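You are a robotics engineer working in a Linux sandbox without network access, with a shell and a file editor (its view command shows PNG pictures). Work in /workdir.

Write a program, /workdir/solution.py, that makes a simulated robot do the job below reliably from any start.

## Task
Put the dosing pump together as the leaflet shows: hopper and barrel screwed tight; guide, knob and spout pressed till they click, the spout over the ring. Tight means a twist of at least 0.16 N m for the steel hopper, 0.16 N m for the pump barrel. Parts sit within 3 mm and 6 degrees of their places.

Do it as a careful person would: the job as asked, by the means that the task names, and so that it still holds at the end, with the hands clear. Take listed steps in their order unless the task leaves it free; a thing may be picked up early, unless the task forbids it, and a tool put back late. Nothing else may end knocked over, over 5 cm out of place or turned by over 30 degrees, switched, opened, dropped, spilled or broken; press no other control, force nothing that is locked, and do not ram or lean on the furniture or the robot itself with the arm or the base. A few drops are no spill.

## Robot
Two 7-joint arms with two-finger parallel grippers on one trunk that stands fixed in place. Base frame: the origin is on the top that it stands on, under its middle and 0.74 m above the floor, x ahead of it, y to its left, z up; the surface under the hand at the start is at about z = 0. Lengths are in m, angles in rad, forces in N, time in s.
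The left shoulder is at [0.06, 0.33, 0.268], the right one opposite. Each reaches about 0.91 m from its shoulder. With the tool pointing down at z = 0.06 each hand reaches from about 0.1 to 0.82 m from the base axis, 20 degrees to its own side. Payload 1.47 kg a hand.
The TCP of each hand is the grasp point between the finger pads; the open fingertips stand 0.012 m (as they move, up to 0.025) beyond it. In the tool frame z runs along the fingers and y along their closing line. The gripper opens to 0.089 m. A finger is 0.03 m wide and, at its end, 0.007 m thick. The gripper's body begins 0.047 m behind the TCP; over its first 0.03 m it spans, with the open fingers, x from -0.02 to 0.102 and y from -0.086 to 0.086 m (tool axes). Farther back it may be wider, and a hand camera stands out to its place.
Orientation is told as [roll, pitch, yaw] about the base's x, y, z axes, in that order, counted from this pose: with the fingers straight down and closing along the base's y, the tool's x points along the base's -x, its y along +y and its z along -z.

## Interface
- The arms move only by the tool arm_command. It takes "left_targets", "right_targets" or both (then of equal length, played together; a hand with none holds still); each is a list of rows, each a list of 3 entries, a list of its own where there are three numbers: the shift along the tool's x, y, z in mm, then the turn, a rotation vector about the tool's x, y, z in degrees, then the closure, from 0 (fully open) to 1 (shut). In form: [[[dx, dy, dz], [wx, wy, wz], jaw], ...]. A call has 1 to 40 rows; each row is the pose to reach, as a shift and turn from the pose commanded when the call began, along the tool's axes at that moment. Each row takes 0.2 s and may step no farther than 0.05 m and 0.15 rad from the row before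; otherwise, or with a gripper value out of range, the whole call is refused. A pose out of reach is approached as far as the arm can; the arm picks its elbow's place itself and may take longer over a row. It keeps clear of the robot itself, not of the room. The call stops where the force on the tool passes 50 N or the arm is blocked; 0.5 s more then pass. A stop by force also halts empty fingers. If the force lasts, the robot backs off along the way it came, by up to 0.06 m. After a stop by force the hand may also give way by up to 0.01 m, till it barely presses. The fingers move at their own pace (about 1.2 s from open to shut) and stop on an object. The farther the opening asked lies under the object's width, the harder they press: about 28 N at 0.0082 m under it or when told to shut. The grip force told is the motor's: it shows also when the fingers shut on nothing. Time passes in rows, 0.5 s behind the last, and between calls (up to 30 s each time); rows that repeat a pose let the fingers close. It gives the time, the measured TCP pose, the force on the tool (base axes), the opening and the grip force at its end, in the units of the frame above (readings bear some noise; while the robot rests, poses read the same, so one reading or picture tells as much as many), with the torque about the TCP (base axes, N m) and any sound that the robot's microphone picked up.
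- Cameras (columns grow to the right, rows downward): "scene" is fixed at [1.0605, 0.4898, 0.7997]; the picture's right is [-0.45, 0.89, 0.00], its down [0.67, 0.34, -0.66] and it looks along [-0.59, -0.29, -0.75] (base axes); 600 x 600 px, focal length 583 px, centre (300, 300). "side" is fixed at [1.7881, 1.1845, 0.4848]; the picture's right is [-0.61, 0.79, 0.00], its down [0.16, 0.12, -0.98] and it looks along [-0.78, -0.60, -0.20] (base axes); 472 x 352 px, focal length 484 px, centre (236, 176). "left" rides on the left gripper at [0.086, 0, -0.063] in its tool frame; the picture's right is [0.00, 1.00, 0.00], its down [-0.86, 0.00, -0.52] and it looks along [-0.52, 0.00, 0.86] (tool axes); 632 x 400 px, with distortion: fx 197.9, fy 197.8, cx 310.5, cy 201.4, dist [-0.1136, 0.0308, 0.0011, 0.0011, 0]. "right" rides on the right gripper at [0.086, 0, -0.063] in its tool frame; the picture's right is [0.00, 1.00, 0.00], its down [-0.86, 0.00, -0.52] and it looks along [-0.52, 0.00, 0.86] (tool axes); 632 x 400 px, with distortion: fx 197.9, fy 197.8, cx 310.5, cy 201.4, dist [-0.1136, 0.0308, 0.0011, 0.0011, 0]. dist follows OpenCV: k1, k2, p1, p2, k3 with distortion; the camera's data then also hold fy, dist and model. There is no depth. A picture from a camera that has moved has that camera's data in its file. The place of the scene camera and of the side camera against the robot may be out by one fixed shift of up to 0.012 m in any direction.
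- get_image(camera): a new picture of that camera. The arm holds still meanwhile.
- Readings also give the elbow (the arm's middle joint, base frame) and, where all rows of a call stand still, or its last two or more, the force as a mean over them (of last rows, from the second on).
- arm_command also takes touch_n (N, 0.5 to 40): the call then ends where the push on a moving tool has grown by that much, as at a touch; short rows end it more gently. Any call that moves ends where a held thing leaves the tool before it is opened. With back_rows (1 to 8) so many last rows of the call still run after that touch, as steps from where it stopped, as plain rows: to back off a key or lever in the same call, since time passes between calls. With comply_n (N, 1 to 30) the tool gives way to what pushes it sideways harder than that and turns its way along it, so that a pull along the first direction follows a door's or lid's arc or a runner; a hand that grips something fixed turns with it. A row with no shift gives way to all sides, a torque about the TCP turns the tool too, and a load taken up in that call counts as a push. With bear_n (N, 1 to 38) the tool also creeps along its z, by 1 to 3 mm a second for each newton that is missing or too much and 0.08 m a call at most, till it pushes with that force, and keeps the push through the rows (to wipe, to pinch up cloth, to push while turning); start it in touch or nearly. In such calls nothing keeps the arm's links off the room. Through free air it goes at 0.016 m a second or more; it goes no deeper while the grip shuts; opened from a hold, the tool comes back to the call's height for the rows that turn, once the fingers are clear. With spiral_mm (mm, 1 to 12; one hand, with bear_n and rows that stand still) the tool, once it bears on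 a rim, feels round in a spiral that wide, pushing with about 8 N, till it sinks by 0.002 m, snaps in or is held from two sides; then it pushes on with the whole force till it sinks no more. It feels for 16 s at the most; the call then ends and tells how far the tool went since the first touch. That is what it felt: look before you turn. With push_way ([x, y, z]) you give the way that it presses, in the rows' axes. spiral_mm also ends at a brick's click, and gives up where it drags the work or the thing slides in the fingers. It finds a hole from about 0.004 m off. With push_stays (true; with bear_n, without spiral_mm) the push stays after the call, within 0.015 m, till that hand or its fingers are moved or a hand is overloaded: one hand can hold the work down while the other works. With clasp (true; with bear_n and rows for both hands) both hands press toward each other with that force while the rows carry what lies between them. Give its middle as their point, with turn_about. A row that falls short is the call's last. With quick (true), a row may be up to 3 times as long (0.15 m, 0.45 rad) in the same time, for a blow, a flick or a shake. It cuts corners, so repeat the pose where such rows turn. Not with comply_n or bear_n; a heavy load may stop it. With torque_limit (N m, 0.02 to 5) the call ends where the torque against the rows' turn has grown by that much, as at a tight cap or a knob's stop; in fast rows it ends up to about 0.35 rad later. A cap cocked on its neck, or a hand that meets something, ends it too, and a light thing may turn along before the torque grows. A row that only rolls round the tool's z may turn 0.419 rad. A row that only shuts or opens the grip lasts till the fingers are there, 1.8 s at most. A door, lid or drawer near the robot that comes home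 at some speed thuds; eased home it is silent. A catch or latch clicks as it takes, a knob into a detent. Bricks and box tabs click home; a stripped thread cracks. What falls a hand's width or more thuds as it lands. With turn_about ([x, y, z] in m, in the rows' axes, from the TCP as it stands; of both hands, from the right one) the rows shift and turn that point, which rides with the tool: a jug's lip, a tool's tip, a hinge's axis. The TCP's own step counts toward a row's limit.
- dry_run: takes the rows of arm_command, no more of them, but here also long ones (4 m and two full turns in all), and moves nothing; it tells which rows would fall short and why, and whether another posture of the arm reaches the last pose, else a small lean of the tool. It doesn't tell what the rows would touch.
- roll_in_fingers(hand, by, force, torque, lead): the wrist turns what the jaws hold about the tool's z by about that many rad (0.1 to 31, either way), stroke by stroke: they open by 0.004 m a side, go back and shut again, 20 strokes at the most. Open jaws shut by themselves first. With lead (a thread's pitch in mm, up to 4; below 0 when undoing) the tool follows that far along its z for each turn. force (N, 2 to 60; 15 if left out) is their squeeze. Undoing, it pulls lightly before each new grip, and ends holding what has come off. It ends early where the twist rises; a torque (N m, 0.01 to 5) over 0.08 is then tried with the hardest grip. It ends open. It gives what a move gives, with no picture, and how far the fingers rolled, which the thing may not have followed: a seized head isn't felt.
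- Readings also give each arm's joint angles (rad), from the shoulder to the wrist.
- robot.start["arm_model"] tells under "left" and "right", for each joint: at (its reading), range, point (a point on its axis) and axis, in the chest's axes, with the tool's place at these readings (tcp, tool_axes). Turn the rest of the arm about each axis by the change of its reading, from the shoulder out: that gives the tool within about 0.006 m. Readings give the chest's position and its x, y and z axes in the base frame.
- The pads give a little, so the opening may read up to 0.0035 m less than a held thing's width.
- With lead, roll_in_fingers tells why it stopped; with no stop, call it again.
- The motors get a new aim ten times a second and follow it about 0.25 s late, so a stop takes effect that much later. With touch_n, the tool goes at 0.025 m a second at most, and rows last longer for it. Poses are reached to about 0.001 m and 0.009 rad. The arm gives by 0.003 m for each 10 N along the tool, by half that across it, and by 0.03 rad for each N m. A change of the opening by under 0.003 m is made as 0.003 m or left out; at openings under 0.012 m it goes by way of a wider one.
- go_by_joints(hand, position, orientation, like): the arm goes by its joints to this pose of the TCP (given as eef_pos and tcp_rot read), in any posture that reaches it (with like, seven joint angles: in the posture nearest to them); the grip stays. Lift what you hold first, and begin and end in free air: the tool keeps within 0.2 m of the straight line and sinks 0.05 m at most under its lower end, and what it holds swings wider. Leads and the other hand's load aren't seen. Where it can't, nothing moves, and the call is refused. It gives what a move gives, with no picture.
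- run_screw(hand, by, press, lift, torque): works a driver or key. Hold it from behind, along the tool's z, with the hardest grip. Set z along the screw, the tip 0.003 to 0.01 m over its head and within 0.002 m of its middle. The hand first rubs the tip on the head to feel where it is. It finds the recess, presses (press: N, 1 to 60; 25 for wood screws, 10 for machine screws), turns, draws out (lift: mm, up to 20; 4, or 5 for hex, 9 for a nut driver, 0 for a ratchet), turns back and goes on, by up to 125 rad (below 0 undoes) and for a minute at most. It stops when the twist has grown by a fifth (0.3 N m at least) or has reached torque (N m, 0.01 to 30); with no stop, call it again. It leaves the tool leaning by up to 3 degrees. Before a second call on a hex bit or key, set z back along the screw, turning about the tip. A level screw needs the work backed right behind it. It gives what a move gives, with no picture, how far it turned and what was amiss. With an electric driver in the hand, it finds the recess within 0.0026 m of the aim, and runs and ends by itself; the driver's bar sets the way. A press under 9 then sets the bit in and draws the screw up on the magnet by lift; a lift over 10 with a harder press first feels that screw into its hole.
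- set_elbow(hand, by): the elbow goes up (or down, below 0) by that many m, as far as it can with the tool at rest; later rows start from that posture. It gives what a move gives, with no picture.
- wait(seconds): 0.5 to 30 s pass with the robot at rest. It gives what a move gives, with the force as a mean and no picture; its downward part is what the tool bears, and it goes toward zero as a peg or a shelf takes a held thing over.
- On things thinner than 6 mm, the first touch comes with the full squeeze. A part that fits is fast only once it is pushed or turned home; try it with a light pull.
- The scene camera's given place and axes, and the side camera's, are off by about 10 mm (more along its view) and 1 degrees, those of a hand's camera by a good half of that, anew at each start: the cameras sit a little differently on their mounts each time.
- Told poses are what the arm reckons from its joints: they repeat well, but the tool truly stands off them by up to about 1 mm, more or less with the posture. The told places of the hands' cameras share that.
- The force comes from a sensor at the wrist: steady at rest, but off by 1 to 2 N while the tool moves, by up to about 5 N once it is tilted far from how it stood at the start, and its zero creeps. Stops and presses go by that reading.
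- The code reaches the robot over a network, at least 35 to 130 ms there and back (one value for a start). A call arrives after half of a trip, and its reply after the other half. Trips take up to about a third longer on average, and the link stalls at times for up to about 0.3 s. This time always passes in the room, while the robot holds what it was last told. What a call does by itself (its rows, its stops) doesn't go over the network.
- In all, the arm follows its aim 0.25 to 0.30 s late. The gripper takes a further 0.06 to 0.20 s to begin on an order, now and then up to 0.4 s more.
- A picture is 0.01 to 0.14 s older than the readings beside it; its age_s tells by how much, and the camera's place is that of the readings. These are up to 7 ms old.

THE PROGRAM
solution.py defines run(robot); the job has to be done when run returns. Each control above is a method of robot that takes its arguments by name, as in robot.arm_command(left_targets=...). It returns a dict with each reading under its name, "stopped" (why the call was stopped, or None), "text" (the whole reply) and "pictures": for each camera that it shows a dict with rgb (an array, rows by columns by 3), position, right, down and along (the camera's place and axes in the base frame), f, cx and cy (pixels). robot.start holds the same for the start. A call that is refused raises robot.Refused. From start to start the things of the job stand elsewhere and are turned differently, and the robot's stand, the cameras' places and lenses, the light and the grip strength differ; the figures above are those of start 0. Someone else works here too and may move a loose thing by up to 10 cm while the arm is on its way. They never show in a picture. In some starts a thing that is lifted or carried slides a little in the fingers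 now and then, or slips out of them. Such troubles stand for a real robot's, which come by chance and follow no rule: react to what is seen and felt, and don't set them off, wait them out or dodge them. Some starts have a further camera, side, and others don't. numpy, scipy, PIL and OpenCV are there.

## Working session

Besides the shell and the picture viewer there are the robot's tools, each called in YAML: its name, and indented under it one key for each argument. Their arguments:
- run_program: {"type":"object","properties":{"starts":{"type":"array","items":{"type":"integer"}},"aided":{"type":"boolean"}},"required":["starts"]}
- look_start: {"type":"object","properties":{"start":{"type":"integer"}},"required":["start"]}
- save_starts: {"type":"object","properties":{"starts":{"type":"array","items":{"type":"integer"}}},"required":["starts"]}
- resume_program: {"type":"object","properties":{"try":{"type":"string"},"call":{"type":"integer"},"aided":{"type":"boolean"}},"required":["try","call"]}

Start 0 reads:
clock: 0.0
left_eef_pos: [0.3869, 0.5183, 0.2915]
left_tcp_rot: [0.0, 0.0, 0.002]
left_contact_force: [0.0, 0.0, 0.0]
left_wrist_torque: [0.0, 0.0, 0.0]
left_grip_width: 0.0888
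left_finger_force: 0.1
left_joint angles: [-0.642, -0.344, 0.101, 2.203, 0.037, 1.285, 2.587]
left_elbow: [0.023, 0.2961, 0.5611]
right_eef_pos: [0.3181, 0.0365, 0.3831]
right_tcp_rot: [0.0, 0.0, 0.0]
right_contact_force: [0.0, 0.0, 0.0]
right_wrist_torque: [0.0, 0.0, 0.0]
right_grip_width: 0.0888
right_finger_force: 0.1
right_joint angles: [0.88, -0.086, 0.073, 1.691, 0.007, 1.536, -2.19]
right_elbow: [0.0739, -0.307, 0.5638]
chest position: [0.0001, -0.0001, 0.268]
chest axes: [[1.0, -0.0002, 0.0], [0.0002, 1.0, 0.0], [0.0, 0.0, 1.0]]
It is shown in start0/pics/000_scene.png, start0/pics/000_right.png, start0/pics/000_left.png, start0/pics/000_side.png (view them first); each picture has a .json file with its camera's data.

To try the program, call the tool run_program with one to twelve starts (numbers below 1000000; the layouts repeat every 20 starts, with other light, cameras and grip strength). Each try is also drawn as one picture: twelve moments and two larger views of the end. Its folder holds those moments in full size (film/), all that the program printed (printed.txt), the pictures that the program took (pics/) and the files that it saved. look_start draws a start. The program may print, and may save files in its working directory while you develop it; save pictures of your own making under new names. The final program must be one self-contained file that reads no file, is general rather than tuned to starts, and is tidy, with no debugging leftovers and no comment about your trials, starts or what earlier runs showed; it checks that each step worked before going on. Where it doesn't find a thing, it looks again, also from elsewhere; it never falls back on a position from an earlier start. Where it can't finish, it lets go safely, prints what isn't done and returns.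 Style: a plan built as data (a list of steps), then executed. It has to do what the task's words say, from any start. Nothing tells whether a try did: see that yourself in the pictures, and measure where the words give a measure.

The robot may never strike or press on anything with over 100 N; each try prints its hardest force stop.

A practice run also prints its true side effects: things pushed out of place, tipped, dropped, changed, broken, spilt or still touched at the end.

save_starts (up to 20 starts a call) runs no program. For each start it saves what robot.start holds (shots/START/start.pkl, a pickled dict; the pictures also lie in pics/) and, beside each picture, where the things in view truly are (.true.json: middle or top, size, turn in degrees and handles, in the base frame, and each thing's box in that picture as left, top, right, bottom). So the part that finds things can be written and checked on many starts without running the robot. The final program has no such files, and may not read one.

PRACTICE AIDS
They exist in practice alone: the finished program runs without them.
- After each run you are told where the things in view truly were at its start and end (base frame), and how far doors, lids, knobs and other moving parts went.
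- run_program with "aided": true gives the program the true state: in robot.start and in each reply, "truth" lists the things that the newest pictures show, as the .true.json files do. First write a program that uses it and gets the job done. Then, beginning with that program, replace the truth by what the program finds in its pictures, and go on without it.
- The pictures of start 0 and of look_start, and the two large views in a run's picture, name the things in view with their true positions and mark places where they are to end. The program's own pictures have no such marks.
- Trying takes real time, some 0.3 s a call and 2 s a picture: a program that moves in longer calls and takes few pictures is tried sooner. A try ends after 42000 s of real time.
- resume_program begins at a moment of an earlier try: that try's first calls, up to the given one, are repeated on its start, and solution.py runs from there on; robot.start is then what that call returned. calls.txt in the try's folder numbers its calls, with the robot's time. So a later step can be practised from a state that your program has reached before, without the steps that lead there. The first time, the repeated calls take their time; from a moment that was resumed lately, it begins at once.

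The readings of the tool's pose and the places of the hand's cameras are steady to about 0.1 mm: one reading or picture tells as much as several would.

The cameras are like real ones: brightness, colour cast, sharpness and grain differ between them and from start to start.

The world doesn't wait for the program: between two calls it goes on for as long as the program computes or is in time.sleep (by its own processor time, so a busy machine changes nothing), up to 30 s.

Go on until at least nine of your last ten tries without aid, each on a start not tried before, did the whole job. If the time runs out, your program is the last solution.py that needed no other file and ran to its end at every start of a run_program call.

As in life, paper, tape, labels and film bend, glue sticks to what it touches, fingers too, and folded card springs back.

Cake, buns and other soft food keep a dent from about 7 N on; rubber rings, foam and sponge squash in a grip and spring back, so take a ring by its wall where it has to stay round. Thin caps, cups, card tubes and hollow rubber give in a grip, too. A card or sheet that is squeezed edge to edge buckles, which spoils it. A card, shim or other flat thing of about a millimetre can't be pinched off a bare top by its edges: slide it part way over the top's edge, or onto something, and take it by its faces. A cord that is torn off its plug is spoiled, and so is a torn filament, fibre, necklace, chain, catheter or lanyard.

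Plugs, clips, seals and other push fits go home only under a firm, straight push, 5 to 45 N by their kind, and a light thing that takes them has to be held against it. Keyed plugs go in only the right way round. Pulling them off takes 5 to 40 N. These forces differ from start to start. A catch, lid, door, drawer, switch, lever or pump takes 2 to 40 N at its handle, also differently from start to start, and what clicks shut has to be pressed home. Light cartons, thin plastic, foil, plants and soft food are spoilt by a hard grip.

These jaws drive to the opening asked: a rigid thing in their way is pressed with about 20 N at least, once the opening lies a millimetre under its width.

```bash
cd /workdir; ls -laR . | head -50; for f in start0/pics/*.json; do echo $f; cat $f; echo; done; nproc; free -g; python3 -c "import cv2,scipy,numpy;print(cv2.__version__,scipy.__version__,numpy.__version__)"; pip list 2>/dev/null
```

```text
.:
total 16
drwxr-xr-x  4 agent agent 4096 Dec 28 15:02 .
drwxr-xr-x 22 root  root  4096 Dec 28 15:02 ..
drwxr-xr-x  2 agent agent 4096 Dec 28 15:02 pics
drwxr-xr-x  3 agent agent 4096 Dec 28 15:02 start0

./pics:
total 8
drwxr-xr-x 2 agent agent 4096 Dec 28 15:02 .
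drwxr-xr-x 4 agent agent 4096 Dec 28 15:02 ..

./start0:
total 12
drwxr-xr-x 3 agent agent 4096 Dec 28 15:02 .
drwxr-xr-x 4 agent agent 4096 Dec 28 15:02 ..
drwxr-xr-x 2 agent agent 4096 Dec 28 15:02 pics

./start0/pics:
total 1688
drwxr-xr-x 2 agent agent   4096 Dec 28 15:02 .
drwxr-xr-x 3 agent agent   4096 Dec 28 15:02 ..
-rw-r--r-- 1 agent agent    273 Jan  1  1970 000_left.json
-rw-r--r-- 1 agent agent 410728 Jan  1  1970 000_left.png
-rw-r--r-- 1 agent agent    272 Jan  1  1970 000_right.json
-rw-r--r-- 1 agent agent 351265 Jan  1  1970 000_right.png
-rw-r--r-- 1 agent agent    197 Jan  1  1970 000_scene.json
-rw-r--r-- 1 agent agent 601272 Jan  1  1970 000_scene.png
-rw-r--r-- 1 agent agent    197 Jan  1  1970 000_side.json
-rw-r--r-- 1 agent agent 332965 Jan  1  1970 000_side.png
start0/pics/000_left.json
{"position": [0.301, 0.5184, 0.3543], "right": [-0.0011, 1.0, -0.0005], "down": [0.8565, 0.0012, 0.5161], "along": [0.5161, 0.0001, -0.8565], "f": 197.9, "cx": 310.5, "cy": 201.4, "fy": 197.8, "dist": [-0.1136, 0.0308, 0.0011, 0.0011, 0], "model": "radial", "age_s": 0.023}
start0/pics/000_right.json
{"position": [0.2315, 0.0358, 0.4476], "right": [-0.0001, 1.0, 0.0003], "down": [0.856, -0.0001, 0.5169], "along": [0.5169, 0.0003, -0.856], "f": 197.9, "cx": 310.5, "cy": 201.4, "fy": 197.8, "dist": [-0.1136, 0.0308, 0.0011, 0.0011, 0], "model": "radial", "age_s": 0.019}
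start0/pics/000_scene.json
{"position": [1.0605, 0.4898, 0.7997], "right": [-0.4464, 0.8948, 0.0], "down": [0.6719, 0.3352, -0.6605], "along": [-0.591, -0.2948, -0.7508], "f": 583.1, "cx": 300.0, "cy": 300.0, "age_s": 0.046}
start0/pics/000_side.json
{"position": [1.7881, 1.1845, 0.4848], "right": [-0.6095, 0.7928, 0.0], "down": [0.1609, 0.1237, -0.9792], "along": [-0.7763, -0.5968, -0.203], "f": 483.6, "cx": 236.0, "cy": 176.0, "age_s": 0.042}
2
               total        used        free      shared  buff/cache   available
Mem:               3           0           3           0           0           3
Swap:              0           0           0
4.12.0 1.16.1 2.3.5
```

View /workdir/start0/pics/000_scene.png

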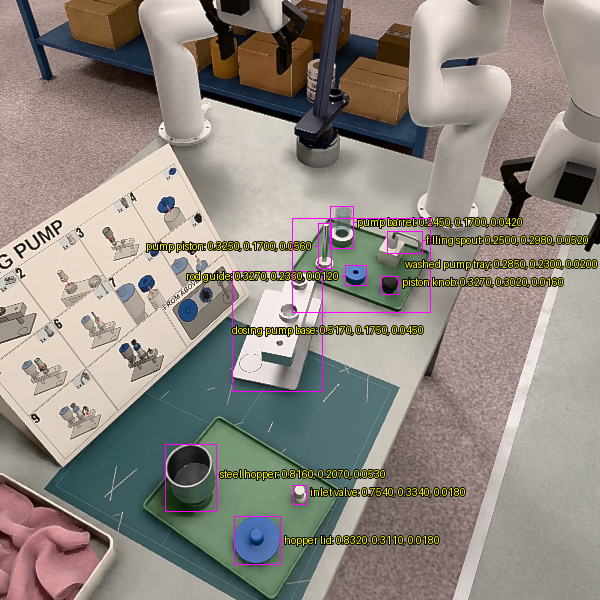

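View /workdir/start0/pics/000_right.png

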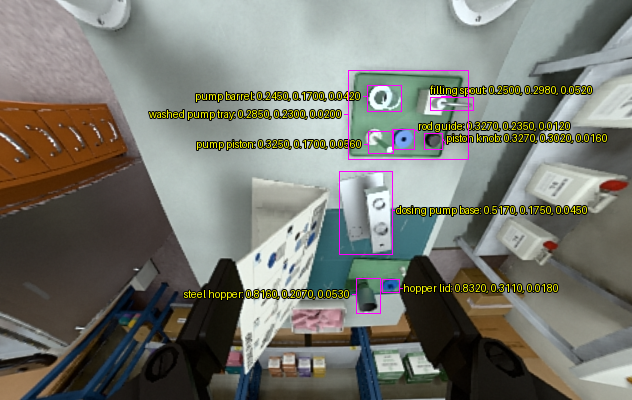

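View /workdir/start0/pics/000_left.png

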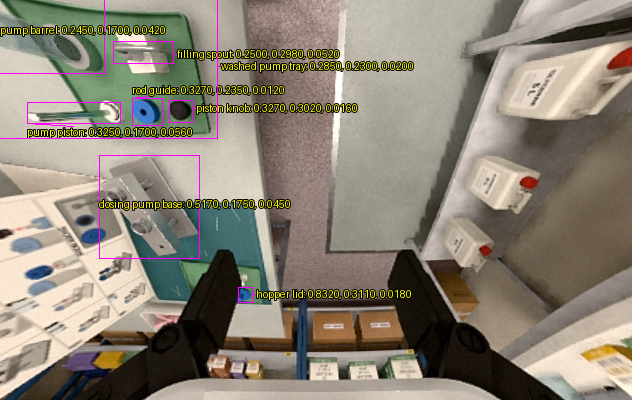

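View /workdir/start0/pics/000_side.png

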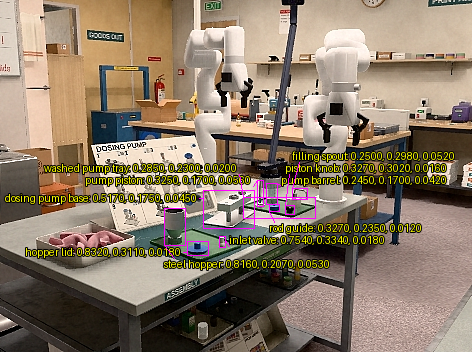

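save_starts:
  starts: [0,1,2,3,4,5,6,7,8,9,10,11,12,13,14,15,16,17,18,19]

```text
shots/0: start.pkl, pics/000_scene.true.json, pics/000_right.true.json, pics/000_left.true.json, pics/000_side.true.json
shots/1: start.pkl, pics/000_scene.true.json, pics/000_right.true.json, pics/000_left.true.json, pics/000_side.true.json
shots/2: start.pkl, pics/000_scene.true.json, pics/000_right.true.json, pics/000_left.true.json, pics/000_side.true.json
shots/3: start.pkl, pics/000_scene.true.json, pics/000_right.true.json, pics/000_left.true.json, pics/000_side.true.json
shots/4: start.pkl, pics/000_scene.true.json, pics/000_right.true.json, pics/000_left.true.json, pics/000_side.true.json
shots/5: start.pkl, pics/000_scene.true.json, pics/000_right.true.json, pics/000_left.true.json, pics/000_side.true.json
shots/6: start.pkl, pics/000_scene.true.json, pics/000_right.true.json, pics/000_left.true.json, pics/000_side.true.json
shots/7: start.pkl, pics/000_scene.true.json, pics/000_right.true.json, pics/000_left.true.json, pics/000_side.true.json
shots/8: start.pkl, pics/000_scene.true.json, pics/000_right.true.json, pics/000_left.true.json, pics/000_side.true.json
start 9: the simulator could not run this start; take another
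shots/10: start.pkl, pics/000_scene.true.json, pics/000_right.true.json, pics/000_left.true.json, pics/000_side.true.json
shots/11: start.pkl, pics/000_scene.true.json, pics/000_right.true.json, pics/000_left.true.json, pics/000_side.true.json
shots/12: start.pkl, pics/000_scene.true.json, pics/000_right.true.json, pics/000_left.true.json, pics/000_side.true.json
shots/13: start.pkl, pics/000_scene.true.json, pics/000_right.true.json, pics/000_left.true.json, pics/000_side.true.json
shots/14: start.pkl, pics/000_scene.true.json, pics/000_right.true.json, pics/000_left.true.json, pics/000_side.true.json
shots/15: start.pkl, pics/000_scene.true.json, pics/000_right.true.json, pics/000_left.true.json, pics/000_side.true.json
shots/16: start.pkl, pics/000_scene.true.json, pics/000_right.true.json, pics/000_left.true.json, pics/000_side.true.json
shots/17: start.pkl, pics/000_scene.true.json, pics/000_right.true.json, pics/000_left.true.json, pics/000_side.true.json
shots/18: start.pkl, pics/000_scene.true.json, pics/000_right.true.json, pics/000_left.true.json, pics/000_side.true.json
shots/19: start.pkl, pics/000_scene.true.json, pics/000_right.true.json, pics/000_left.true.json, pics/000_side.true.json
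```

```bash
cd /workdir; ls shots/0 shots/0/pics; cat shots/0/pics/000_scene.true.json; echo; python3 -c "
import pickle
s=pickle.load(open('shots/0/start.pkl','rb'))
for k,v in s.items():
    if k=='pictures':
        for c,p in v.items(): print(c,{a:(b if a!='rgb' else b.shape) for a,b in p.items()})
    else: print(k,repr(v))
"
```

```text
shots/0:
pics
start.pkl

shots/0/pics:
000_left.json
000_left.png
000_left.true.json
000_right.json
000_right.png
000_right.true.json
000_scene.json
000_scene.png
000_scene.true.json
000_side.json
000_side.png
000_side.true.json
{"time_s": 0.0, "things": [{"name": "dosing pump base", "centre": [0.517, 0.175, 0.045], "size": [0.2, 0.11, 0.09], "yaw": 13.0, "tilt": 0, "foot_top_z": [0.0, 0.09], "box": [232, 271, 322, 391]}, {"name": "inlet valve", "centre": [0.754, 0.334, 0.018], "size": [0.018, 0.018, 0.028], "yaw": 174.0, "tilt": 0, "foot_top_z": [0.004, 0.032], "box": [293, 485, 306, 504]}, {"name": "pump piston", "centre": [0.325, 0.17, 0.056], "size": [0.025, 0.025, 0.104], "yaw": 180.0, "tilt": 0, "foot_top_z": [0.004, 0.108], "box": [318, 223, 331, 268]}, {"name": "hopper lid", "centre": [0.832, 0.311, 0.018], "size": [0.061, 0.061, 0.028], "yaw": 174.0, "tilt": 0, "foot_top_z": [0.004, 0.032], "box": [234, 516, 280, 564]}, {"name": "steel hopper", "centre": [0.816, 0.207, 0.053], "size": [0.059, 0.059, 0.098], "yaw": 174.0, "tilt": 0, "foot_top_z": [0.004, 0.102], "box": [165, 444, 216, 511]}, {"name": "pump barrel", "centre": [0.245, 0.17, 0.042], "size": [0.044, 0.044, 0.075], "yaw": 180.0, "tilt": 0, "foot_top_z": [0.004, 0.079], "box": [330, 206, 353, 248]}, {"name": "rod guide", "centre": [0.327, 0.235, 0.012], "size": [0.039, 0.039, 0.015], "yaw": 180.0, "tilt": 0, "foot_top_z": [0.004, 0.019], "box": [345, 265, 366, 285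]}, {"name": "piston knob", "centre": [0.327, 0.302, 0.016], "size": [0.03, 0.03, 0.024], "yaw": 180.0, "tilt": 0, "foot_top_z": [0.004, 0.028], "box": [381, 276, 398, 294]}, {"name": "filling spout", "centre": [0.25, 0.298, 0.052], "size": [0.019, 0.065, 0.054], "yaw": 180.0, "tilt": 1, "foot_top_z": [0.024, 0.08], "box": [387, 231, 422, 253]}, {"name": "washed pump tray", "centre": [0.285, 0.23, 0.02], "size": [0.17, 0.22, 0.039], "yaw": 180.0, "tilt": 0, "foot_top_z": [0.0, 0.039], "box": [292, 218, 430, 312]}]}
stopped None
text 'clock: 0.0\nleft_eef_pos: [0.3869, 0.5183, 0.2915]\nleft_tcp_rot: [0.0, 0.0, 0.002]\nleft_contact_force: [0.0, 0.0, 0.0]\nleft_wrist_torque: [0.0, 0.0, 0.0]\nleft_grip_width: 0.0888\nleft_finger_force: 0.1\nleft_joint angles: [-0.642, -0.344, 0.101, 2.203, 0.037, 1.285, 2.587]\nleft_elbow: [0.023, 0.2961, 0.5611]\nright_eef_pos: [0.3181, 0.0365, 0.3831]\nright_tcp_rot: [0.0, 0.0, 0.0]\nright_contact_force: [0.0, 0.0, 0.0]\nright_wrist_torque: [0.0, 0.0, 0.0]\nright_grip_width: 0.0888\nright_finger_force: 0.1\nright_joint angles: [0.88, -0.086, 0.073, 1.691, 0.007, 1.536, -2.19]\nright_elbow: [0.0739, -0.307, 0.5638]\nchest position: [0.0001, -0.0001, 0.268]\nchest axes: [[1.0, -0.0002, 0.0], [0.0002, 1.0, 0.0], [0.0, 0.0, 1.0]]'
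clock 0.0
left_eef_pos [0.3869, 0.5183, 0.2915]
left_tcp_rot [0.0, 0.0, 0.002]
left_contact_force [0.0, 0.0, 0.0]
left_wrist_torque [0.0, 0.0, 0.0]
left_grip_width 0.0888
left_finger_force 0.1
left_joint angles [-0.642, -0.344, 0.101, 2.203, 0.037, 1.285, 2.587]
left_elbow [0.023, 0.2961, 0.5611]
right_eef_pos [0.3181, 0.0365, 0.3831]
right_tcp_rot [0.0, 0.0, 0.0]
right_contact_force [0.0, 0.0, 0.0]
right_wrist_torque [0.0, 0.0, 0.0]
right_grip_width 0.0888
right_finger_force 0.1
right_joint angles [0.88, -0.086, 0.073, 1.691, 0.007, 1.536, -2.19]
right_elbow [0.0739, -0.307, 0.5638]
chest position [0.0001, -0.0001, 0.268]
chest axes [[1.0, -0.0002, 0.0], [0.0002, 1.0, 0.0], [0.0, 0.0, 1.0]]
scene {'position': array([1.0605, 0.4898, 0.7997]), 'right': array([-0.4464,  0.8948,  0.    ]), 'down': array([ 0.6719,  0.3352, -0.6605]), 'along': array([-0.591 , -0.2948, -0.7508]), 'f': 583.1, 'cx': 300.0, 'cy': 300.0, 'age_s': 0.046, 'rgb': (600, 600, 3)}
right {'position': array([0.2315, 0.0358, 0.4476]), 'right': array([-1.e-04,  1.e+00,  3.e-04]), 'down': array([ 8.560e-01, -1.000e-04,  5.169e-01]), 'along': array([ 5.169e-01,  3.000e-04, -8.560e-01]), 'f': 197.9, 'cx': 310.5, 'cy': 201.4, 'fy': 197.8, 'dist': array([-0.1136,  0.0308,  0.0011,  0.0011,  0.    ]), 'model': 'radial', 'age_s': 0.019, 'rgb': (400, 632, 3)}
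left {'position': array([0.301 , 0.5184, 0.3543]), 'right': array([-1.1e-03,  1.0e+00, -5.0e-04]), 'down': array([0.8565, 0.0012, 0.5161]), 'along': array([ 5.161e-01,  1.000e-04, -8.565e-01]), 'f': 197.9, 'cx': 310.5, 'cy': 201.4, 'fy': 197.8, 'dist': array([-0.1136,  0.0308,  0.0011,  0.0011,  0.    ]), 'model': 'radial', 'age_s': 0.023, 'rgb': (400, 632, 3)}
side {'position': array([1.7881, 1.1845, 0.4848]), 'right': array([-0.6095,  0.7928,  0.    ]), 'down': array([ 0.1609,  0.1237, -0.9792]), 'along': array([-0.7763, -0.5968, -0.203 ]), 'f': 483.6, 'cx': 236.0, 'cy': 176.0, 'age_s': 0.042, 'rgb': (352, 472, 3)}
arm_model {'left': {'at': [-0.64193, -0.3447, 0.10175, 2.20191, 0.03595, 1.28369, 2.5871], 'range': [[-3.05433, 3.05433], [-2.02458, 2.05949], [-3.05433, 3.05433], [-0.05236, 3.15905], [-3.05433, 3.05433], [-1.65806, 3.10669], [-3.05433, 3.05433]], 'point': [[0.06, 0.33, 0.0], [0.06, 0.33, 0.0], [-0.0193, 0.2707, 0.2758], [0.0233, 0.2959, 0.2935], [0.3223, 0.4785, 0.2705], [0.3223, 0.4785, 0.2705], [0.3868, 0.5186, 0.1734]], 'axis': [[0.0, 0.0, -1.0], [-0.5987, 0.801, 0.0], [0.2706, 0.2023, -0.9412], [-0.519, 0.8541, 0.0343], [-0.8143, -0.5062, 0.2839], [-0.528, 0.8493, -0.0001], [0.0006, 0.0005, 1.0]], 'slides': [False, False, False, False, False, False, False], 'tcp': [0.3867, 0.5185, 0.0236], 'tool_axes': [[-1.0, -0.0016, 0.0006], [-0.0016, 1.0, -0.0005], [-0.0006, -0.0005, -1.0]]}, 'right': {'at': [0.8793, -0.08604, 0.07313, 1.69175, 0.00628, 1.53572, -2.19021], 'range': [[-3.05433, 3.05433], [-2.02458, 2.05949], [-3.05433, 3.05433], [-0.05236, 3.15905], [-3.05433, 3.05433], [-1.65806, 3.10669], [-3.05433, 3.05433]], 'point': [[0.06, -0.33, 0.0], [0.06, -0.33, 0.0], [0.0439, -0.3494, 0.2919], [0.0742, -0.3068, 0.2965], [0.274, -0.0255, 0.3619], [0.274, -0.0255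, 0.3619], [0.318, 0.0364, 0.2649]], 'axis': [[0.0, 0.0, 1.0], [-0.7703, 0.6377, 0.0], [-0.0549, -0.0663, 0.9963], [-0.8147, 0.5799, -0.0063], [0.5797, 0.8141, -0.0351], [-0.8146, 0.5801, 0.0], [0.0, 0.0, -1.0]], 'slides': [False, False, False, False, False, False, False], 'tcp': [0.318, 0.0364, 0.1151], 'tool_axes': [[-1.0, -0.0006, 0.0], [-0.0006, 1.0, 0.0], [0.0, 0.0, -1.0]]}}
```

```bash
cd /workdir; cat > /tmp/a.py <<'E'
import json,glob,pickle,numpy as np
from PIL import Image
for s in range(20):
    try: st=pickle.load(open(f'shots/{s}/start.pkl','rb'))
    except: continue
    th={}
    for f in glob.glob(f'shots/{s}/pics/*.true.json'):
        for t in json.load(open(f))['things']: th[t['name']]=t
    print('==',s,list(st['pictures']),st['left_eef_pos'],st['right_eef_pos'],st['chest position'],st['pictures']['scene']['position'],st['pictures']['scene']['f'],st['arm_model']['left']['point'][0],st['pictures']['left']['f'],st['pictures']['left']['rgb'].shape)
    for n,t in sorted(th.items()): print('   ',n.ljust(18),t['centre'],t['size'],t['yaw'],t['tilt'],t['foot_top_z'],{k:v for k,v in t.items() if k not in('name','centre','size','yaw','tilt','foot_top_z','box')})
E
python3 /tmp/a.py
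```

```text
== 0 ['scene', 'right', 'left', 'side'] [0.3869, 0.5183, 0.2915] [0.3181, 0.0365, 0.3831] [0.0001, -0.0001, 0.268] [1.0605 0.4898 0.7997] 583.1 [0.06, 0.33, 0.0] 197.9 (400, 632, 3)
    dosing pump base   [0.517, 0.175, 0.045] [0.2, 0.11, 0.09] 13.0 0 [0.0, 0.09] {}
    filling spout      [0.25, 0.298, 0.052] [0.019, 0.065, 0.054] 180.0 1 [0.024, 0.08] {}
    hopper lid         [0.832, 0.311, 0.018] [0.061, 0.061, 0.028] 174.0 0 [0.004, 0.032] {}
    inlet valve        [0.754, 0.334, 0.018] [0.018, 0.018, 0.028] 174.0 0 [0.004, 0.032] {}
    piston knob        [0.327, 0.302, 0.016] [0.03, 0.03, 0.024] 180.0 0 [0.004, 0.028] {}
    pump barrel        [0.245, 0.17, 0.042] [0.044, 0.044, 0.075] 180.0 0 [0.004, 0.079] {}
    pump piston        [0.325, 0.17, 0.056] [0.025, 0.025, 0.104] 180.0 0 [0.004, 0.108] {}
    rod guide          [0.327, 0.235, 0.012] [0.039, 0.039, 0.015] 180.0 0 [0.004, 0.019] {}
    steel hopper       [0.816, 0.207, 0.053] [0.059, 0.059, 0.098] 174.0 0 [0.004, 0.102] {}
    washed pump tray   [0.285, 0.23, 0.02] [0.17, 0.22, 0.039] 180.0 0 [0.0, 0.039] {}
== 1 ['scene', 'right', 'left', 'side'] [0.3405, 0.3133, 0.3776] [0.4628, -0.0008, 0.3073] [0.0, 0.0, 0.2681] [1.0037 0.5558 0.7118] 619.1 [0.06, 0.33, 0.0] 197.9 (400, 632, 3)
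    dosing pump base   [0.491, 0.206, 0.045] [0.2, 0.11, 0.09] -104.0 0 [0.0, 0.09] {}
    dosing pump leaflet [0.525, -0.097, 0.133] [0.42, 0.193, 0.265] 171.0 0 [0.0, 0.265] {}
    filling spout      [0.25, 0.298, 0.052] [0.019, 0.065, 0.054] 180.0 1 [0.024, 0.08] {}
    hopper lid         [0.789, 0.276, 0.018] [0.061, 0.061, 0.028] 170.0 0 [0.004, 0.032] {}
    inlet valve        [0.713, 0.304, 0.018] [0.018, 0.018, 0.028] 170.0 0 [0.004, 0.032] {}
    piston knob        [0.327, 0.302, 0.016] [0.03, 0.03, 0.024] 180.0 0 [0.004, 0.028] {}
    pump barrel        [0.245, 0.17, 0.042] [0.044, 0.044, 0.075] 180.0 0 [0.004, 0.079] {}
    pump piston        [0.325, 0.17, 0.056] [0.025, 0.025, 0.104] 180.0 0 [0.004, 0.108] {}
    rod guide          [0.327, 0.235, 0.012] [0.039, 0.039, 0.015] 180.0 0 [0.004, 0.019] {}
    steel hopper       [0.766, 0.173, 0.053] [0.059, 0.059, 0.098] 170.0 0 [0.004, 0.102] {}
    washed pump tray   [0.285, 0.23, 0.02] [0.17, 0.22, 0.039] 180.0 0 [0.0, 0.039] {}
== 2 ['scene', 'right', 'left', 'side'] [0.4183, 0.486, 0.2853] [0.3873, 0.0592, 0.3608] [0.0001, 0.0001, 0.268] [1.233  0.5353 1.0566] 824.2 [0.06, 0.33, 0.0] 197.9 (400, 632, 3)
    dosing pump base   [0.506, 0.285, 0.045] [0.2, 0.11, 0.09] 144.0 0 [0.0, 0.09] {}
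    dosing pump leaflet [0.414, -0.06, 0.133] [0.42, 0.193, 0.265] 174.0 0 [0.0, 0.265] {}
    filling spout      [0.25, 0.298, 0.052] [0.019, 0.065, 0.054] 180.0 1 [0.024, 0.08] {}
    hopper lid         [0.793, 0.28, 0.018] [0.061, 0.061, 0.028] -178.0 0 [0.004, 0.032] {}
    inlet valve        [0.712, 0.292, 0.018] [0.018, 0.018, 0.028] -178.0 0 [0.004, 0.032] {}
    piston knob        [0.327, 0.302, 0.016] [0.03, 0.03, 0.024] 180.0 0 [0.004, 0.028] {}
    pump barrel        [0.245, 0.17, 0.042] [0.044, 0.044, 0.075] 180.0 0 [0.004, 0.079] {}
    pump piston        [0.325, 0.17, 0.056] [0.025, 0.025, 0.104] 180.0 0 [0.004, 0.108] {}
    rod guide          [0.327, 0.235, 0.012] [0.039, 0.039, 0.015] 180.0 0 [0.004, 0.019] {}
    steel hopper       [0.792, 0.175, 0.053] [0.059, 0.059, 0.098] -178.0 0 [0.004, 0.102] {}
    washed pump tray   [0.285, 0.23, 0.02] [0.17, 0.22, 0.039] 180.0 0 [0.0, 0.039] {}
== 3 ['scene', 'right', 'left', 'side'] [0.3322, 0.3217, 0.35] [0.3876, 0.0544, 0.3459] [-0.0001, -0.0, 0.268] [1.1501 0.3544 0.7249] 596.5 [0.06, 0.33, 0.0] 197.9 (400, 632, 3)
    dosing pump base   [0.539, 0.261, 0.045] [0.2, 0.11, 0.09] 80.0 0 [0.0, 0.09] {}
    dosing pump leaflet [0.616, -0.08, 0.133] [0.42, 0.193, 0.265] 170.0 0 [0.0, 0.265] {}
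    filling spout      [0.25, 0.298, 0.052] [0.019, 0.065, 0.054] -180.0 1 [0.024, 0.08] {}
    hopper lid         [0.807, 0.274, 0.018] [0.061, 0.061, 0.028] 168.0 0 [0.004, 0.032] {}
    inlet valve        [0.732, 0.305, 0.018] [0.018, 0.018, 0.028] 168.0 0 [0.004, 0.032] {}
    piston knob        [0.327, 0.302, 0.016] [0.03, 0.03, 0.024] 180.0 0 [0.004, 0.028] {}
    pump barrel        [0.245, 0.17, 0.042] [0.044, 0.044, 0.075] 180.0 0 [0.004, 0.079] {}
    pump piston        [0.325, 0.17, 0.056] [0.025, 0.025, 0.104] 180.0 0 [0.004, 0.108] {}
    rod guide          [0.327, 0.235, 0.012] [0.039, 0.039, 0.015] 180.0 0 [0.004, 0.019] {}
    steel hopper       [0.78, 0.172, 0.053] [0.059, 0.059, 0.098] 168.0 0 [0.004, 0.102] {}
    washed pump tray   [0.285, 0.23, 0.02] [0.17, 0.22, 0.039] 180.0 0 [0.0, 0.039] {}
== 4 ['scene', 'right', 'left', 'side'] [0.3947, 0.527, 0.3054] [0.3914, 0.0202, 0.3742] [0.0001, -0.0, 0.2679] [1.3005 0.8178 0.8892] 824.2 [0.06, 0.33, 0.0] 197.9 (400, 632, 3)
    dosing pump base   [0.516, 0.222, 0.045] [0.2, 0.11, 0.09] 114.0 0 [0.0, 0.09] {}
    dosing pump leaflet [0.45, -0.075, 0.133] [0.42, 0.193, 0.265] -172.0 0 [0.0, 0.265] {}
    filling spout      [0.25, 0.298, 0.052] [0.019, 0.065, 0.054] 180.0 1 [0.024, 0.08] {}
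    hopper lid         [0.815, 0.295, 0.018] [0.061, 0.061, 0.028] 175.0 0 [0.004, 0.032] {}
    inlet valve        [0.736, 0.317, 0.018] [0.018, 0.018, 0.028] 175.0 0 [0.004, 0.032] {}
    piston knob        [0.327, 0.302, 0.016] [0.03, 0.03, 0.024] 180.0 0 [0.004, 0.028] {}
    pump barrel        [0.245, 0.17, 0.042] [0.044, 0.044, 0.075] 180.0 0 [0.004, 0.079] {}
    pump piston        [0.325, 0.17, 0.056] [0.025, 0.025, 0.104] 180.0 0 [0.004, 0.108] {}
    rod guide          [0.327, 0.235, 0.012] [0.039, 0.039, 0.015] 180.0 0 [0.004, 0.019] {}
    steel hopper       [0.801, 0.191, 0.053] [0.059, 0.059, 0.098] 175.0 0 [0.004, 0.102] {}
    washed pump tray   [0.285, 0.23, 0.02] [0.17, 0.22, 0.039] 180.0 0 [0.0, 0.039] {}
== 5 ['scene', 'right', 'left', 'side'] [0.3942, 0.3903, 0.3487] [0.4615, 0.0385, 0.3454] [0.0, 0.0, 0.2678] [1.1179 0.6199 1.0953] 824.2 [0.06, 0.33, 0.0] 197.9 (400, 632, 3)
    dosing pump base   [0.503, 0.235, 0.045] [0.2, 0.11, 0.09] -111.0 0 [0.0, 0.09] {}
    dosing pump leaflet [0.473, -0.084, 0.133] [0.42, 0.193, 0.265] 178.0 0 [0.0, 0.265] {}
    filling spout      [0.248, 0.281, 0.052] [0.019, 0.065, 0.054] -177.0 1 [0.024, 0.08] {}
    hopper lid         [0.818, 0.277, 0.018] [0.061, 0.061, 0.028] -179.0 0 [0.004, 0.032] {}
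    inlet valve        [0.738, 0.29, 0.018] [0.018, 0.018, 0.028] -179.0 0 [0.004, 0.032] {}
    piston knob        [0.325, 0.289, 0.016] [0.03, 0.03, 0.024] -177.0 0 [0.004, 0.028] {}
    pump barrel        [0.249, 0.153, 0.042] [0.044, 0.044, 0.075] -177.0 0 [0.004, 0.079] {}
    pump piston        [0.329, 0.157, 0.056] [0.025, 0.025, 0.104] -177.0 0 [0.004, 0.108] {}
    rod guide          [0.328, 0.222, 0.012] [0.039, 0.039, 0.015] -177.0 0 [0.004, 0.019] {}
    steel hopper       [0.815, 0.172, 0.053] [0.059, 0.059, 0.098] -179.0 0 [0.004, 0.102] {}
    washed pump tray   [0.286, 0.215, 0.02] [0.17, 0.22, 0.039] -177.0 0 [0.0, 0.039] {}
== 6 ['scene', 'right', 'left', 'side'] [0.3676, 0.4585, 0.3764] [0.4621, -0.0311, 0.3644] [-0.0001, 0.0, 0.2679] [1.0645 0.5481 0.6551] 668.3 [0.06, 0.33, 0.0] 197.9 (400, 632, 3)
    dosing pump base   [0.561, 0.224, 0.045] [0.2, 0.11, 0.09] -102.0 0 [0.0, 0.09] {}
    dosing pump leaflet [0.464, -0.112, 0.133] [0.42, 0.193, 0.265] -176.0 0 [0.0, 0.265] {}
    filling spout      [0.241, 0.278, 0.052] [0.019, 0.065, 0.054] -172.0 1 [0.024, 0.08] {}
    hopper lid         [0.774, 0.3, 0.018] [0.061, 0.061, 0.028] -179.0 0 [0.004, 0.032] {}
    inlet valve        [0.694, 0.313, 0.018] [0.018, 0.018, 0.028] -179.0 0 [0.004, 0.032] {}
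    piston knob        [0.317, 0.293, 0.016] [0.03, 0.03, 0.024] -172.0 0 [0.004, 0.028] {}
    pump barrel        [0.254, 0.151, 0.042] [0.044, 0.044, 0.075] -172.0 0 [0.004, 0.079] {}
    pump piston        [0.334, 0.162, 0.056] [0.025, 0.025, 0.104] -172.0 0 [0.004, 0.108] {}
    rod guide          [0.326, 0.227, 0.012] [0.039, 0.039, 0.015] -172.0 0 [0.004, 0.019] {}
    steel hopper       [0.771, 0.195, 0.053] [0.059, 0.059, 0.098] -179.0 0 [0.004, 0.102] {}
    washed pump tray   [0.286, 0.216, 0.02] [0.17, 0.22, 0.039] -172.0 0 [0.0, 0.039] {}
== 7 ['scene', 'right', 'left', 'side'] [0.4019, 0.4985, 0.3081] [0.3904, 0.0222, 0.373] [-0.0001, -0.0001, 0.2681] [1.1992 0.4895 0.6049] 657.0 [0.06, 0.33, 0.0] 197.9 (400, 632, 3)
    dosing pump base   [0.561, 0.207, 0.045] [0.2, 0.11, 0.09] 116.0 0 [0.0, 0.09] {}
    dosing pump leaflet [0.4, -0.063, 0.133] [0.42, 0.193, 0.265] 173.0 0 [0.0, 0.265] {}
    filling spout      [0.258, 0.297, 0.052] [0.019, 0.065, 0.054] 179.0 1 [0.024, 0.08] {}
    hopper lid         [0.823, 0.295, 0.018] [0.061, 0.061, 0.028] 174.0 0 [0.004, 0.032] {}
    inlet valve        [0.744, 0.318, 0.018] [0.018, 0.018, 0.028] 174.0 0 [0.004, 0.032] {}
    piston knob        [0.335, 0.3, 0.016] [0.03, 0.03, 0.024] 179.0 0 [0.004, 0.028] {}
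    pump barrel        [0.252, 0.169, 0.042] [0.044, 0.044, 0.075] 179.0 0 [0.004, 0.079] {}
    pump piston        [0.332, 0.168, 0.056] [0.025, 0.025, 0.104] 179.0 0 [0.004, 0.108] {}
    rod guide          [0.335, 0.233, 0.012] [0.039, 0.039, 0.015] 179.0 0 [0.004, 0.019] {}
    steel hopper       [0.807, 0.191, 0.053] [0.059, 0.059, 0.098] 174.0 0 [0.004, 0.102] {}
    washed pump tray   [0.293, 0.228, 0.02] [0.17, 0.22, 0.039] 179.0 0 [0.0, 0.039] {}
== 8 ['scene', 'right', 'left', 'side'] [0.3774, 0.3975, 0.3168] [0.4939, 0.0036, 0.3183] [0.0001, 0.0001, 0.268] [0.9745 0.4571 0.7976] 597.6 [0.06, 0.33, 0.0] 197.9 (400, 632, 3)
    dosing pump base   [0.449, 0.204, 0.045] [0.2, 0.11, 0.09] 4.0 0 [0.0, 0.09] {}
    dosing pump leaflet [0.564, -0.095, 0.133] [0.42, 0.193, 0.265] 175.0 0 [0.0, 0.265] {}
    filling spout      [0.2, 0.298, 0.052] [0.019, 0.065, 0.054] -180.0 1 [0.024, 0.08] {}
    hopper lid         [0.704, 0.301, 0.018] [0.061, 0.061, 0.028] -165.0 0 [0.004, 0.032] {}
    inlet valve        [0.622, 0.295, 0.018] [0.018, 0.018, 0.028] -165.0 0 [0.004, 0.032] {}
    piston knob        [0.277, 0.302, 0.016] [0.03, 0.03, 0.024] 180.0 0 [0.004, 0.028] {}
    pump barrel        [0.195, 0.17, 0.042] [0.044, 0.044, 0.075] 180.0 0 [0.004, 0.079] {}
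    pump piston        [0.275, 0.17, 0.056] [0.025, 0.025, 0.104] 180.0 0 [0.004, 0.108] {}
    rod guide          [0.277, 0.235, 0.012] [0.039, 0.039, 0.015] 180.0 0 [0.004, 0.019] {}
    steel hopper       [0.725, 0.198, 0.053] [0.059, 0.059, 0.098] -165.0 0 [0.004, 0.102] {}
    washed hopper tray [0.682, 0.244, 0.006] [0.17, 0.22, 0.011] -165.0 0 [0.0, 0.011] {}
    washed pump tray   [0.235, 0.23, 0.02] [0.17, 0.22, 0.039] 180.0 0 [0.0, 0.039] {}
== 10 ['scene', 'right', 'left', 'side'] [0.3106, 0.428, 0.3847] [0.4623, 0.017, 0.3549] [0.0, 0.0, 0.2681] [1.1077 0.5562 0.6551] 643.8 [0.06, 0.33, 0.0] 197.9 (400, 632, 3)
    dosing pump base   [0.515, 0.254, 0.045] [0.2, 0.11, 0.09] 64.0 0 [0.0, 0.09] {}
    dosing pump leaflet [0.555, -0.049, 0.133] [0.42, 0.193, 0.265] -177.0 0 [0.0, 0.265] {}
    filling spout      [0.248, 0.279, 0.052] [0.019, 0.065, 0.054] -176.0 1 [0.024, 0.08] {}
    hopper lid         [0.824, 0.32, 0.018] [0.061, 0.061, 0.028] 177.0 0 [0.004, 0.032] {}
    inlet valve        [0.745, 0.34, 0.018] [0.018, 0.018, 0.028] 177.0 0 [0.004, 0.032] {}
    piston knob        [0.324, 0.288, 0.016] [0.03, 0.03, 0.024] -176.0 0 [0.004, 0.028] {}
    pump barrel        [0.252, 0.15, 0.042] [0.044, 0.044, 0.075] -176.0 0 [0.004, 0.079] {}
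    pump piston        [0.332, 0.156, 0.056] [0.025, 0.025, 0.104] -176.0 0 [0.004, 0.108] {}
    rod guide          [0.329, 0.221, 0.012] [0.039, 0.039, 0.015] -176.0 0 [0.004, 0.019] {}
    steel hopper       [0.812, 0.215, 0.053] [0.059, 0.059, 0.098] 177.0 0 [0.004, 0.102] {}
    washed pump tray   [0.288, 0.213, 0.02] [0.17, 0.22, 0.039] -176.0 0 [0.0, 0.039] {}
== 11 ['scene', 'right', 'left', 'side'] [0.3923, 0.3399, 0.3669] [0.4617, 0.0322, 0.3049] [0.0, 0.0001, 0.2681] [1.0241 0.5203 0.7329] 607.2 [0.06, 0.33, 0.0] 197.9 (400, 632, 3)
    dosing pump base   [0.549, 0.169, 0.045] [0.2, 0.11, 0.09] -69.0 0 [0.0, 0.09] {}
    dosing pump leaflet [0.583, -0.085, 0.133] [0.42, 0.193, 0.265] 176.0 0 [0.0, 0.265] {}
    filling spout      [0.244, 0.285, 0.052] [0.019, 0.065, 0.054] -175.0 1 [0.024, 0.08] {}
    hopper lid         [0.799, 0.279, 0.018] [0.061, 0.061, 0.028] -176.0 0 [0.004, 0.032] {}
    inlet valve        [0.718, 0.289, 0.018] [0.018, 0.018, 0.028] -176.0 0 [0.004, 0.032] {}
    piston knob        [0.32, 0.296, 0.016] [0.03, 0.03, 0.024] -175.0 0 [0.004, 0.028] {}
    pump barrel        [0.25, 0.157, 0.042] [0.044, 0.044, 0.075] -175.0 0 [0.004, 0.079] {}
    pump piston        [0.33, 0.164, 0.056] [0.025, 0.025, 0.104] -175.0 0 [0.004, 0.108] {}
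    rod guide          [0.326, 0.229, 0.012] [0.039, 0.039, 0.015] -175.0 0 [0.004, 0.019] {}
    steel hopper       [0.8, 0.174, 0.053] [0.059, 0.059, 0.098] -176.0 0 [0.004, 0.102] {}
    washed pump tray   [0.285, 0.221, 0.02] [0.17, 0.22, 0.039] -175.0 0 [0.0, 0.039] {}
== 12 ['scene', 'right', 'left', 'side'] [0.372, 0.5216, 0.3199] [0.3184, 0.0356, 0.366] [-0.0001, -0.0, 0.2679] [0.9259 0.624  0.7513] 586.7 [0.06, 0.33, 0.0] 197.9 (400, 632, 3)
    dosing pump base   [0.492, 0.211, 0.045] [0.2, 0.11, 0.09] -53.0 0 [0.0, 0.09] {}
    dosing pump leaflet [0.591, -0.095, 0.133] [0.42, 0.193, 0.265] -169.0 0 [0.0, 0.265] {}
    filling spout      [0.25, 0.298, 0.052] [0.019, 0.065, 0.054] -180.0 1 [0.024, 0.08] {}
    hopper lid         [0.803, 0.31, 0.018] [0.061, 0.061, 0.028] 180.0 0 [0.004, 0.032] {}
    inlet valve        [0.724, 0.326, 0.018] [0.018, 0.018, 0.028] 180.0 0 [0.004, 0.032] {}
    piston knob        [0.327, 0.302, 0.016] [0.03, 0.03, 0.024] 180.0 0 [0.004, 0.028] {}
    pump barrel        [0.245, 0.17, 0.042] [0.044, 0.044, 0.075] 180.0 0 [0.004, 0.079] {}
    pump piston        [0.325, 0.17, 0.056] [0.025, 0.025, 0.104] 180.0 0 [0.004, 0.108] {}
    rod guide          [0.327, 0.235, 0.012] [0.039, 0.039, 0.015] 180.0 0 [0.004, 0.019] {}
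    steel hopper       [0.798, 0.205, 0.053] [0.059, 0.059, 0.098] 180.0 0 [0.004, 0.102] {}
    washed pump tray   [0.285, 0.23, 0.02] [0.17, 0.22, 0.039] 180.0 0 [0.0, 0.039] {}
== 13 ['scene', 'right', 'left', 'side'] [0.3219, 0.422, 0.3795] [0.3906, 0.0324, 0.2869] [-0.0001, -0.0001, 0.2679] [1.181  0.563  0.6062] 625.0 [0.06, 0.33, 0.0] 197.9 (400, 632, 3)
    dosing pump base   [0.526, 0.22, 0.045] [0.2, 0.11, 0.09] -22.0 0 [0.0, 0.09] {}
    dosing pump leaflet [0.643, -0.037, 0.133] [0.42, 0.193, 0.265] 168.0 0 [0.0, 0.265] {}
    filling spout      [0.26, 0.293, 0.052] [0.019, 0.065, 0.054] -177.0 1 [0.024, 0.08] {}
    hopper lid         [0.835, 0.302, 0.018] [0.061, 0.061, 0.028] 179.0 0 [0.004, 0.032] {}
    inlet valve        [0.756, 0.319, 0.018] [0.018, 0.018, 0.028] 179.0 0 [0.004, 0.032] {}
    piston knob        [0.337, 0.301, 0.016] [0.03, 0.03, 0.024] -177.0 0 [0.004, 0.028] {}
    pump barrel        [0.262, 0.165, 0.042] [0.044, 0.044, 0.075] -177.0 0 [0.004, 0.079] {}
    pump piston        [0.342, 0.169, 0.056] [0.025, 0.025, 0.104] -177.0 0 [0.004, 0.108] {}
    rod guide          [0.34, 0.234, 0.012] [0.039, 0.039, 0.015] -177.0 0 [0.004, 0.019] {}
    steel hopper       [0.828, 0.197, 0.053] [0.059, 0.059, 0.098] 179.0 0 [0.004, 0.102] {}
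    washed pump tray   [0.299, 0.227, 0.02] [0.17, 0.22, 0.039] -177.0 0 [0.0, 0.039] {}
== 14 ['scene', 'right', 'left', 'side'] [0.3263, 0.3282, 0.3689] [0.463, -0.0123, 0.367] [-0.0, -0.0001, 0.2679] [0.865  0.519  0.8362] 635.1 [0.06, 0.33, 0.0] 197.9 (400, 632, 3)
    dosing pump base   [0.517, 0.195, 0.045] [0.2, 0.11, 0.09] -59.0 0 [0.0, 0.09] {}
    dosing pump leaflet [0.456, -0.073, 0.133] [0.42, 0.193, 0.265] -178.0 0 [0.0, 0.265] {}
    filling spout      [0.244, 0.286, 0.052] [0.019, 0.065, 0.054] -175.0 1 [0.024, 0.08] {}
    hopper lid         [0.781, 0.316, 0.018] [0.061, 0.061, 0.028] -173.0 0 [0.004, 0.032] {}
    inlet valve        [0.7, 0.322, 0.018] [0.018, 0.018, 0.028] -173.0 0 [0.004, 0.032] {}
    piston knob        [0.321, 0.296, 0.016] [0.03, 0.03, 0.024] -175.0 0 [0.004, 0.028] {}
    pump barrel        [0.25, 0.158, 0.042] [0.044, 0.044, 0.075] -175.0 0 [0.004, 0.079] {}
    pump piston        [0.329, 0.164, 0.056] [0.025, 0.025, 0.104] -175.0 0 [0.004, 0.108] {}
    rod guide          [0.326, 0.229, 0.012] [0.039, 0.039, 0.015] -175.0 0 [0.004, 0.019] {}
    steel hopper       [0.789, 0.211, 0.053] [0.059, 0.059, 0.098] -173.0 0 [0.004, 0.102] {}
    washed pump tray   [0.285, 0.221, 0.02] [0.17, 0.22, 0.039] -175.0 0 [0.0, 0.039] {}
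== 15 ['scene', 'right', 'left', 'side'] [0.3155, 0.4214, 0.3818] [0.3901, 0.0364, 0.3501] [-0.0001, 0.0, 0.2678] [1.0915 1.0436 1.4236] 824.2 [0.06, 0.33, 0.0] 197.9 (400, 632, 3)
    dosing pump base   [0.495, 0.245, 0.045] [0.2, 0.11, 0.09] 55.0 0 [0.0, 0.09] {}
    dosing pump leaflet [0.46, -0.045, 0.133] [0.42, 0.193, 0.265] -170.0 0 [0.0, 0.265] {}
    filling spout      [0.25, 0.298, 0.052] [0.019, 0.065, 0.054] -180.0 1 [0.024, 0.08] {}
    hopper lid         [0.821, 0.293, 0.018] [0.061, 0.061, 0.028] -173.0 0 [0.004, 0.032] {}
    inlet valve        [0.74, 0.298, 0.018] [0.018, 0.018, 0.028] -173.0 0 [0.004, 0.032] {}
    piston knob        [0.327, 0.302, 0.016] [0.03, 0.03, 0.024] 180.0 0 [0.004, 0.028] {}
    pump barrel        [0.245, 0.17, 0.042] [0.044, 0.044, 0.075] 180.0 0 [0.004, 0.079] {}
    pump piston        [0.325, 0.17, 0.056] [0.025, 0.025, 0.104] 180.0 0 [0.004, 0.108] {}
    rod guide          [0.327, 0.235, 0.012] [0.039, 0.039, 0.015] 180.0 0 [0.004, 0.019] {}
    steel hopper       [0.829, 0.188, 0.053] [0.059, 0.059, 0.098] -173.0 0 [0.004, 0.102] {}
    washed pump tray   [0.285, 0.23, 0.02] [0.17, 0.22, 0.039] 180.0 0 [0.0, 0.039] {}
== 16 ['scene', 'right', 'left', 'side'] [0.43, 0.477, 0.3201] [0.3896, 0.0408, 0.3422] [-0.0, 0.0002, 0.2681] [1.5016 1.089  1.0662] 824.2 [0.06, 0.33, 0.0] 197.9 (400, 632, 3)
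    dosing pump base   [0.556, 0.172, 0.045] [0.2, 0.11, 0.09] 86.0 0 [0.0, 0.09] {}
    dosing pump leaflet [0.446, -0.068, 0.133] [0.42, 0.193, 0.265] -173.0 0 [0.0, 0.265] {}
    filling spout      [0.25, 0.298, 0.052] [0.019, 0.065, 0.054] 180.0 1 [0.024, 0.08] {}
    hopper lid         [0.803, 0.325, 0.018] [0.061, 0.061, 0.028] -175.0 0 [0.004, 0.032] {}
    inlet valve        [0.722, 0.334, 0.018] [0.018, 0.018, 0.028] -175.0 0 [0.004, 0.032] {}
    piston knob        [0.327, 0.302, 0.016] [0.03, 0.03, 0.024] 180.0 0 [0.004, 0.028] {}
    pump barrel        [0.245, 0.17, 0.042] [0.044, 0.044, 0.075] 180.0 0 [0.004, 0.079] {}
    pump piston        [0.325, 0.17, 0.056] [0.025, 0.025, 0.104] 180.0 0 [0.004, 0.108] {}
    rod guide          [0.327, 0.235, 0.012] [0.039, 0.039, 0.015] 180.0 0 [0.004, 0.019] {}
    steel hopper       [0.806, 0.22, 0.053] [0.059, 0.059, 0.098] -175.0 0 [0.004, 0.102] {}
    washed pump tray   [0.285, 0.23, 0.02] [0.17, 0.22, 0.039] 180.0 0 [0.0, 0.039] {}
== 17 ['scene', 'right', 'left', 'side'] [0.3686, 0.3684, 0.3194] [0.3853, 0.0665, 0.3302] [0.0, -0.0, 0.2681] [1.2504 0.8451 0.8751] 824.2 [0.06, 0.33, 0.0] 197.9 (400, 632, 3)
    dosing pump base   [0.528, 0.245, 0.045] [0.2, 0.11, 0.09] 87.0 0 [0.0, 0.09] {}
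    dosing pump leaflet [0.526, -0.082, 0.133] [0.42, 0.193, 0.265] 177.0 0 [0.0, 0.265] {}
    filling spout      [0.25, 0.298, 0.052] [0.019, 0.065, 0.054] -180.0 1 [0.024, 0.08] {}
    hopper lid         [0.774, 0.324, 0.018] [0.061, 0.061, 0.028] -155.0 0 [0.004, 0.032] {}
    inlet valve        [0.695, 0.304, 0.018] [0.018, 0.018, 0.028] -155.0 0 [0.004, 0.032] {}
    piston knob        [0.327, 0.302, 0.016] [0.03, 0.03, 0.024] 180.0 0 [0.004, 0.028] {}
    pump barrel        [0.245, 0.17, 0.042] [0.044, 0.044, 0.075] 180.0 0 [0.004, 0.079] {}
    pump piston        [0.325, 0.17, 0.056] [0.025, 0.025, 0.104] 180.0 0 [0.004, 0.108] {}
    rod guide          [0.327, 0.235, 0.012] [0.039, 0.039, 0.015] 180.0 0 [0.004, 0.019] {}
    steel hopper       [0.814, 0.227, 0.053] [0.059, 0.059, 0.098] -155.0 0 [0.004, 0.102] {}
    washed pump tray   [0.285, 0.23, 0.02] [0.17, 0.22, 0.039] 180.0 0 [0.0, 0.039] {}
== 18 ['scene', 'right', 'left', 'side'] [0.3669, 0.421, 0.3174] [0.3891, 0.0416, 0.2856] [0.0, -0.0001, 0.2679] [1.1524 0.2167 0.6979] 645.8 [0.06, 0.33, 0.0] 197.9 (400, 632, 3)
    dosing pump base   [0.48, 0.183, 0.045] [0.2, 0.11, 0.09] 91.0 0 [0.0, 0.09] {}
    dosing pump leaflet [0.461, -0.098, 0.133] [0.42, 0.193, 0.265] 166.0 0 [0.0, 0.265] {}
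    filling spout      [0.25, 0.298, 0.052] [0.019, 0.065, 0.054] 180.0 1 [0.024, 0.08] {}
    hopper lid         [0.755, 0.297, 0.018] [0.061, 0.061, 0.028] -172.0 0 [0.004, 0.032] {}
    inlet valve        [0.674, 0.301, 0.018] [0.018, 0.018, 0.028] -172.0 0 [0.004, 0.032] {}
    piston knob        [0.327, 0.302, 0.016] [0.03, 0.03, 0.024] 180.0 0 [0.004, 0.028] {}
    pump barrel        [0.245, 0.17, 0.042] [0.044, 0.044, 0.075] 180.0 0 [0.004, 0.079] {}
    pump piston        [0.325, 0.17, 0.056] [0.025, 0.025, 0.104] 180.0 0 [0.004, 0.108] {}
    rod guide          [0.327, 0.235, 0.012] [0.039, 0.039, 0.015] 180.0 0 [0.004, 0.019] {}
    steel hopper       [0.764, 0.192, 0.053] [0.059, 0.059, 0.098] -172.0 0 [0.004, 0.102] {}
    washed pump tray   [0.285, 0.23, 0.02] [0.17, 0.22, 0.039] 180.0 0 [0.0, 0.039] {}
== 19 ['scene', 'right', 'left', 'side'] [0.4095, 0.4686, 0.3334] [0.4623, 0.0075, 0.3387] [0.0001, -0.0, 0.2681] [1.2322 0.3453 0.6371] 660.1 [0.06, 0.33, 0.0] 197.9 (400, 632, 3)
    dosing pump base   [0.537, 0.191, 0.045] [0.2, 0.11, 0.09] 67.0 0 [0.0, 0.09] {}
    dosing pump leaflet [0.541, -0.104, 0.133] [0.42, 0.193, 0.265] 163.0 0 [0.0, 0.265] {}
    filling spout      [0.25, 0.298, 0.052] [0.019, 0.065, 0.054] 180.0 1 [0.024, 0.08] {}
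    hopper lid         [0.779, 0.302, 0.018] [0.061, 0.061, 0.028] -168.0 0 [0.004, 0.032] {}
    inlet valve        [0.697, 0.301, 0.018] [0.018, 0.018, 0.028] -168.0 0 [0.004, 0.032] {}
    piston knob        [0.327, 0.302, 0.016] [0.03, 0.03, 0.024] 180.0 0 [0.004, 0.028] {}
    pump barrel        [0.245, 0.17, 0.042] [0.044, 0.044, 0.075] 180.0 0 [0.004, 0.079] {}
    pump piston        [0.325, 0.17, 0.056] [0.025, 0.025, 0.104] 180.0 0 [0.004, 0.108] {}
    rod guide          [0.327, 0.235, 0.012] [0.039, 0.039, 0.015] 180.0 0 [0.004, 0.019] {}
    steel hopper       [0.795, 0.198, 0.053] [0.059, 0.059, 0.098] -168.0 0 [0.004, 0.102] {}
    washed pump tray   [0.285, 0.23, 0.02] [0.17, 0.22, 0.039] 180.0 0 [0.0, 0.039] {}
```

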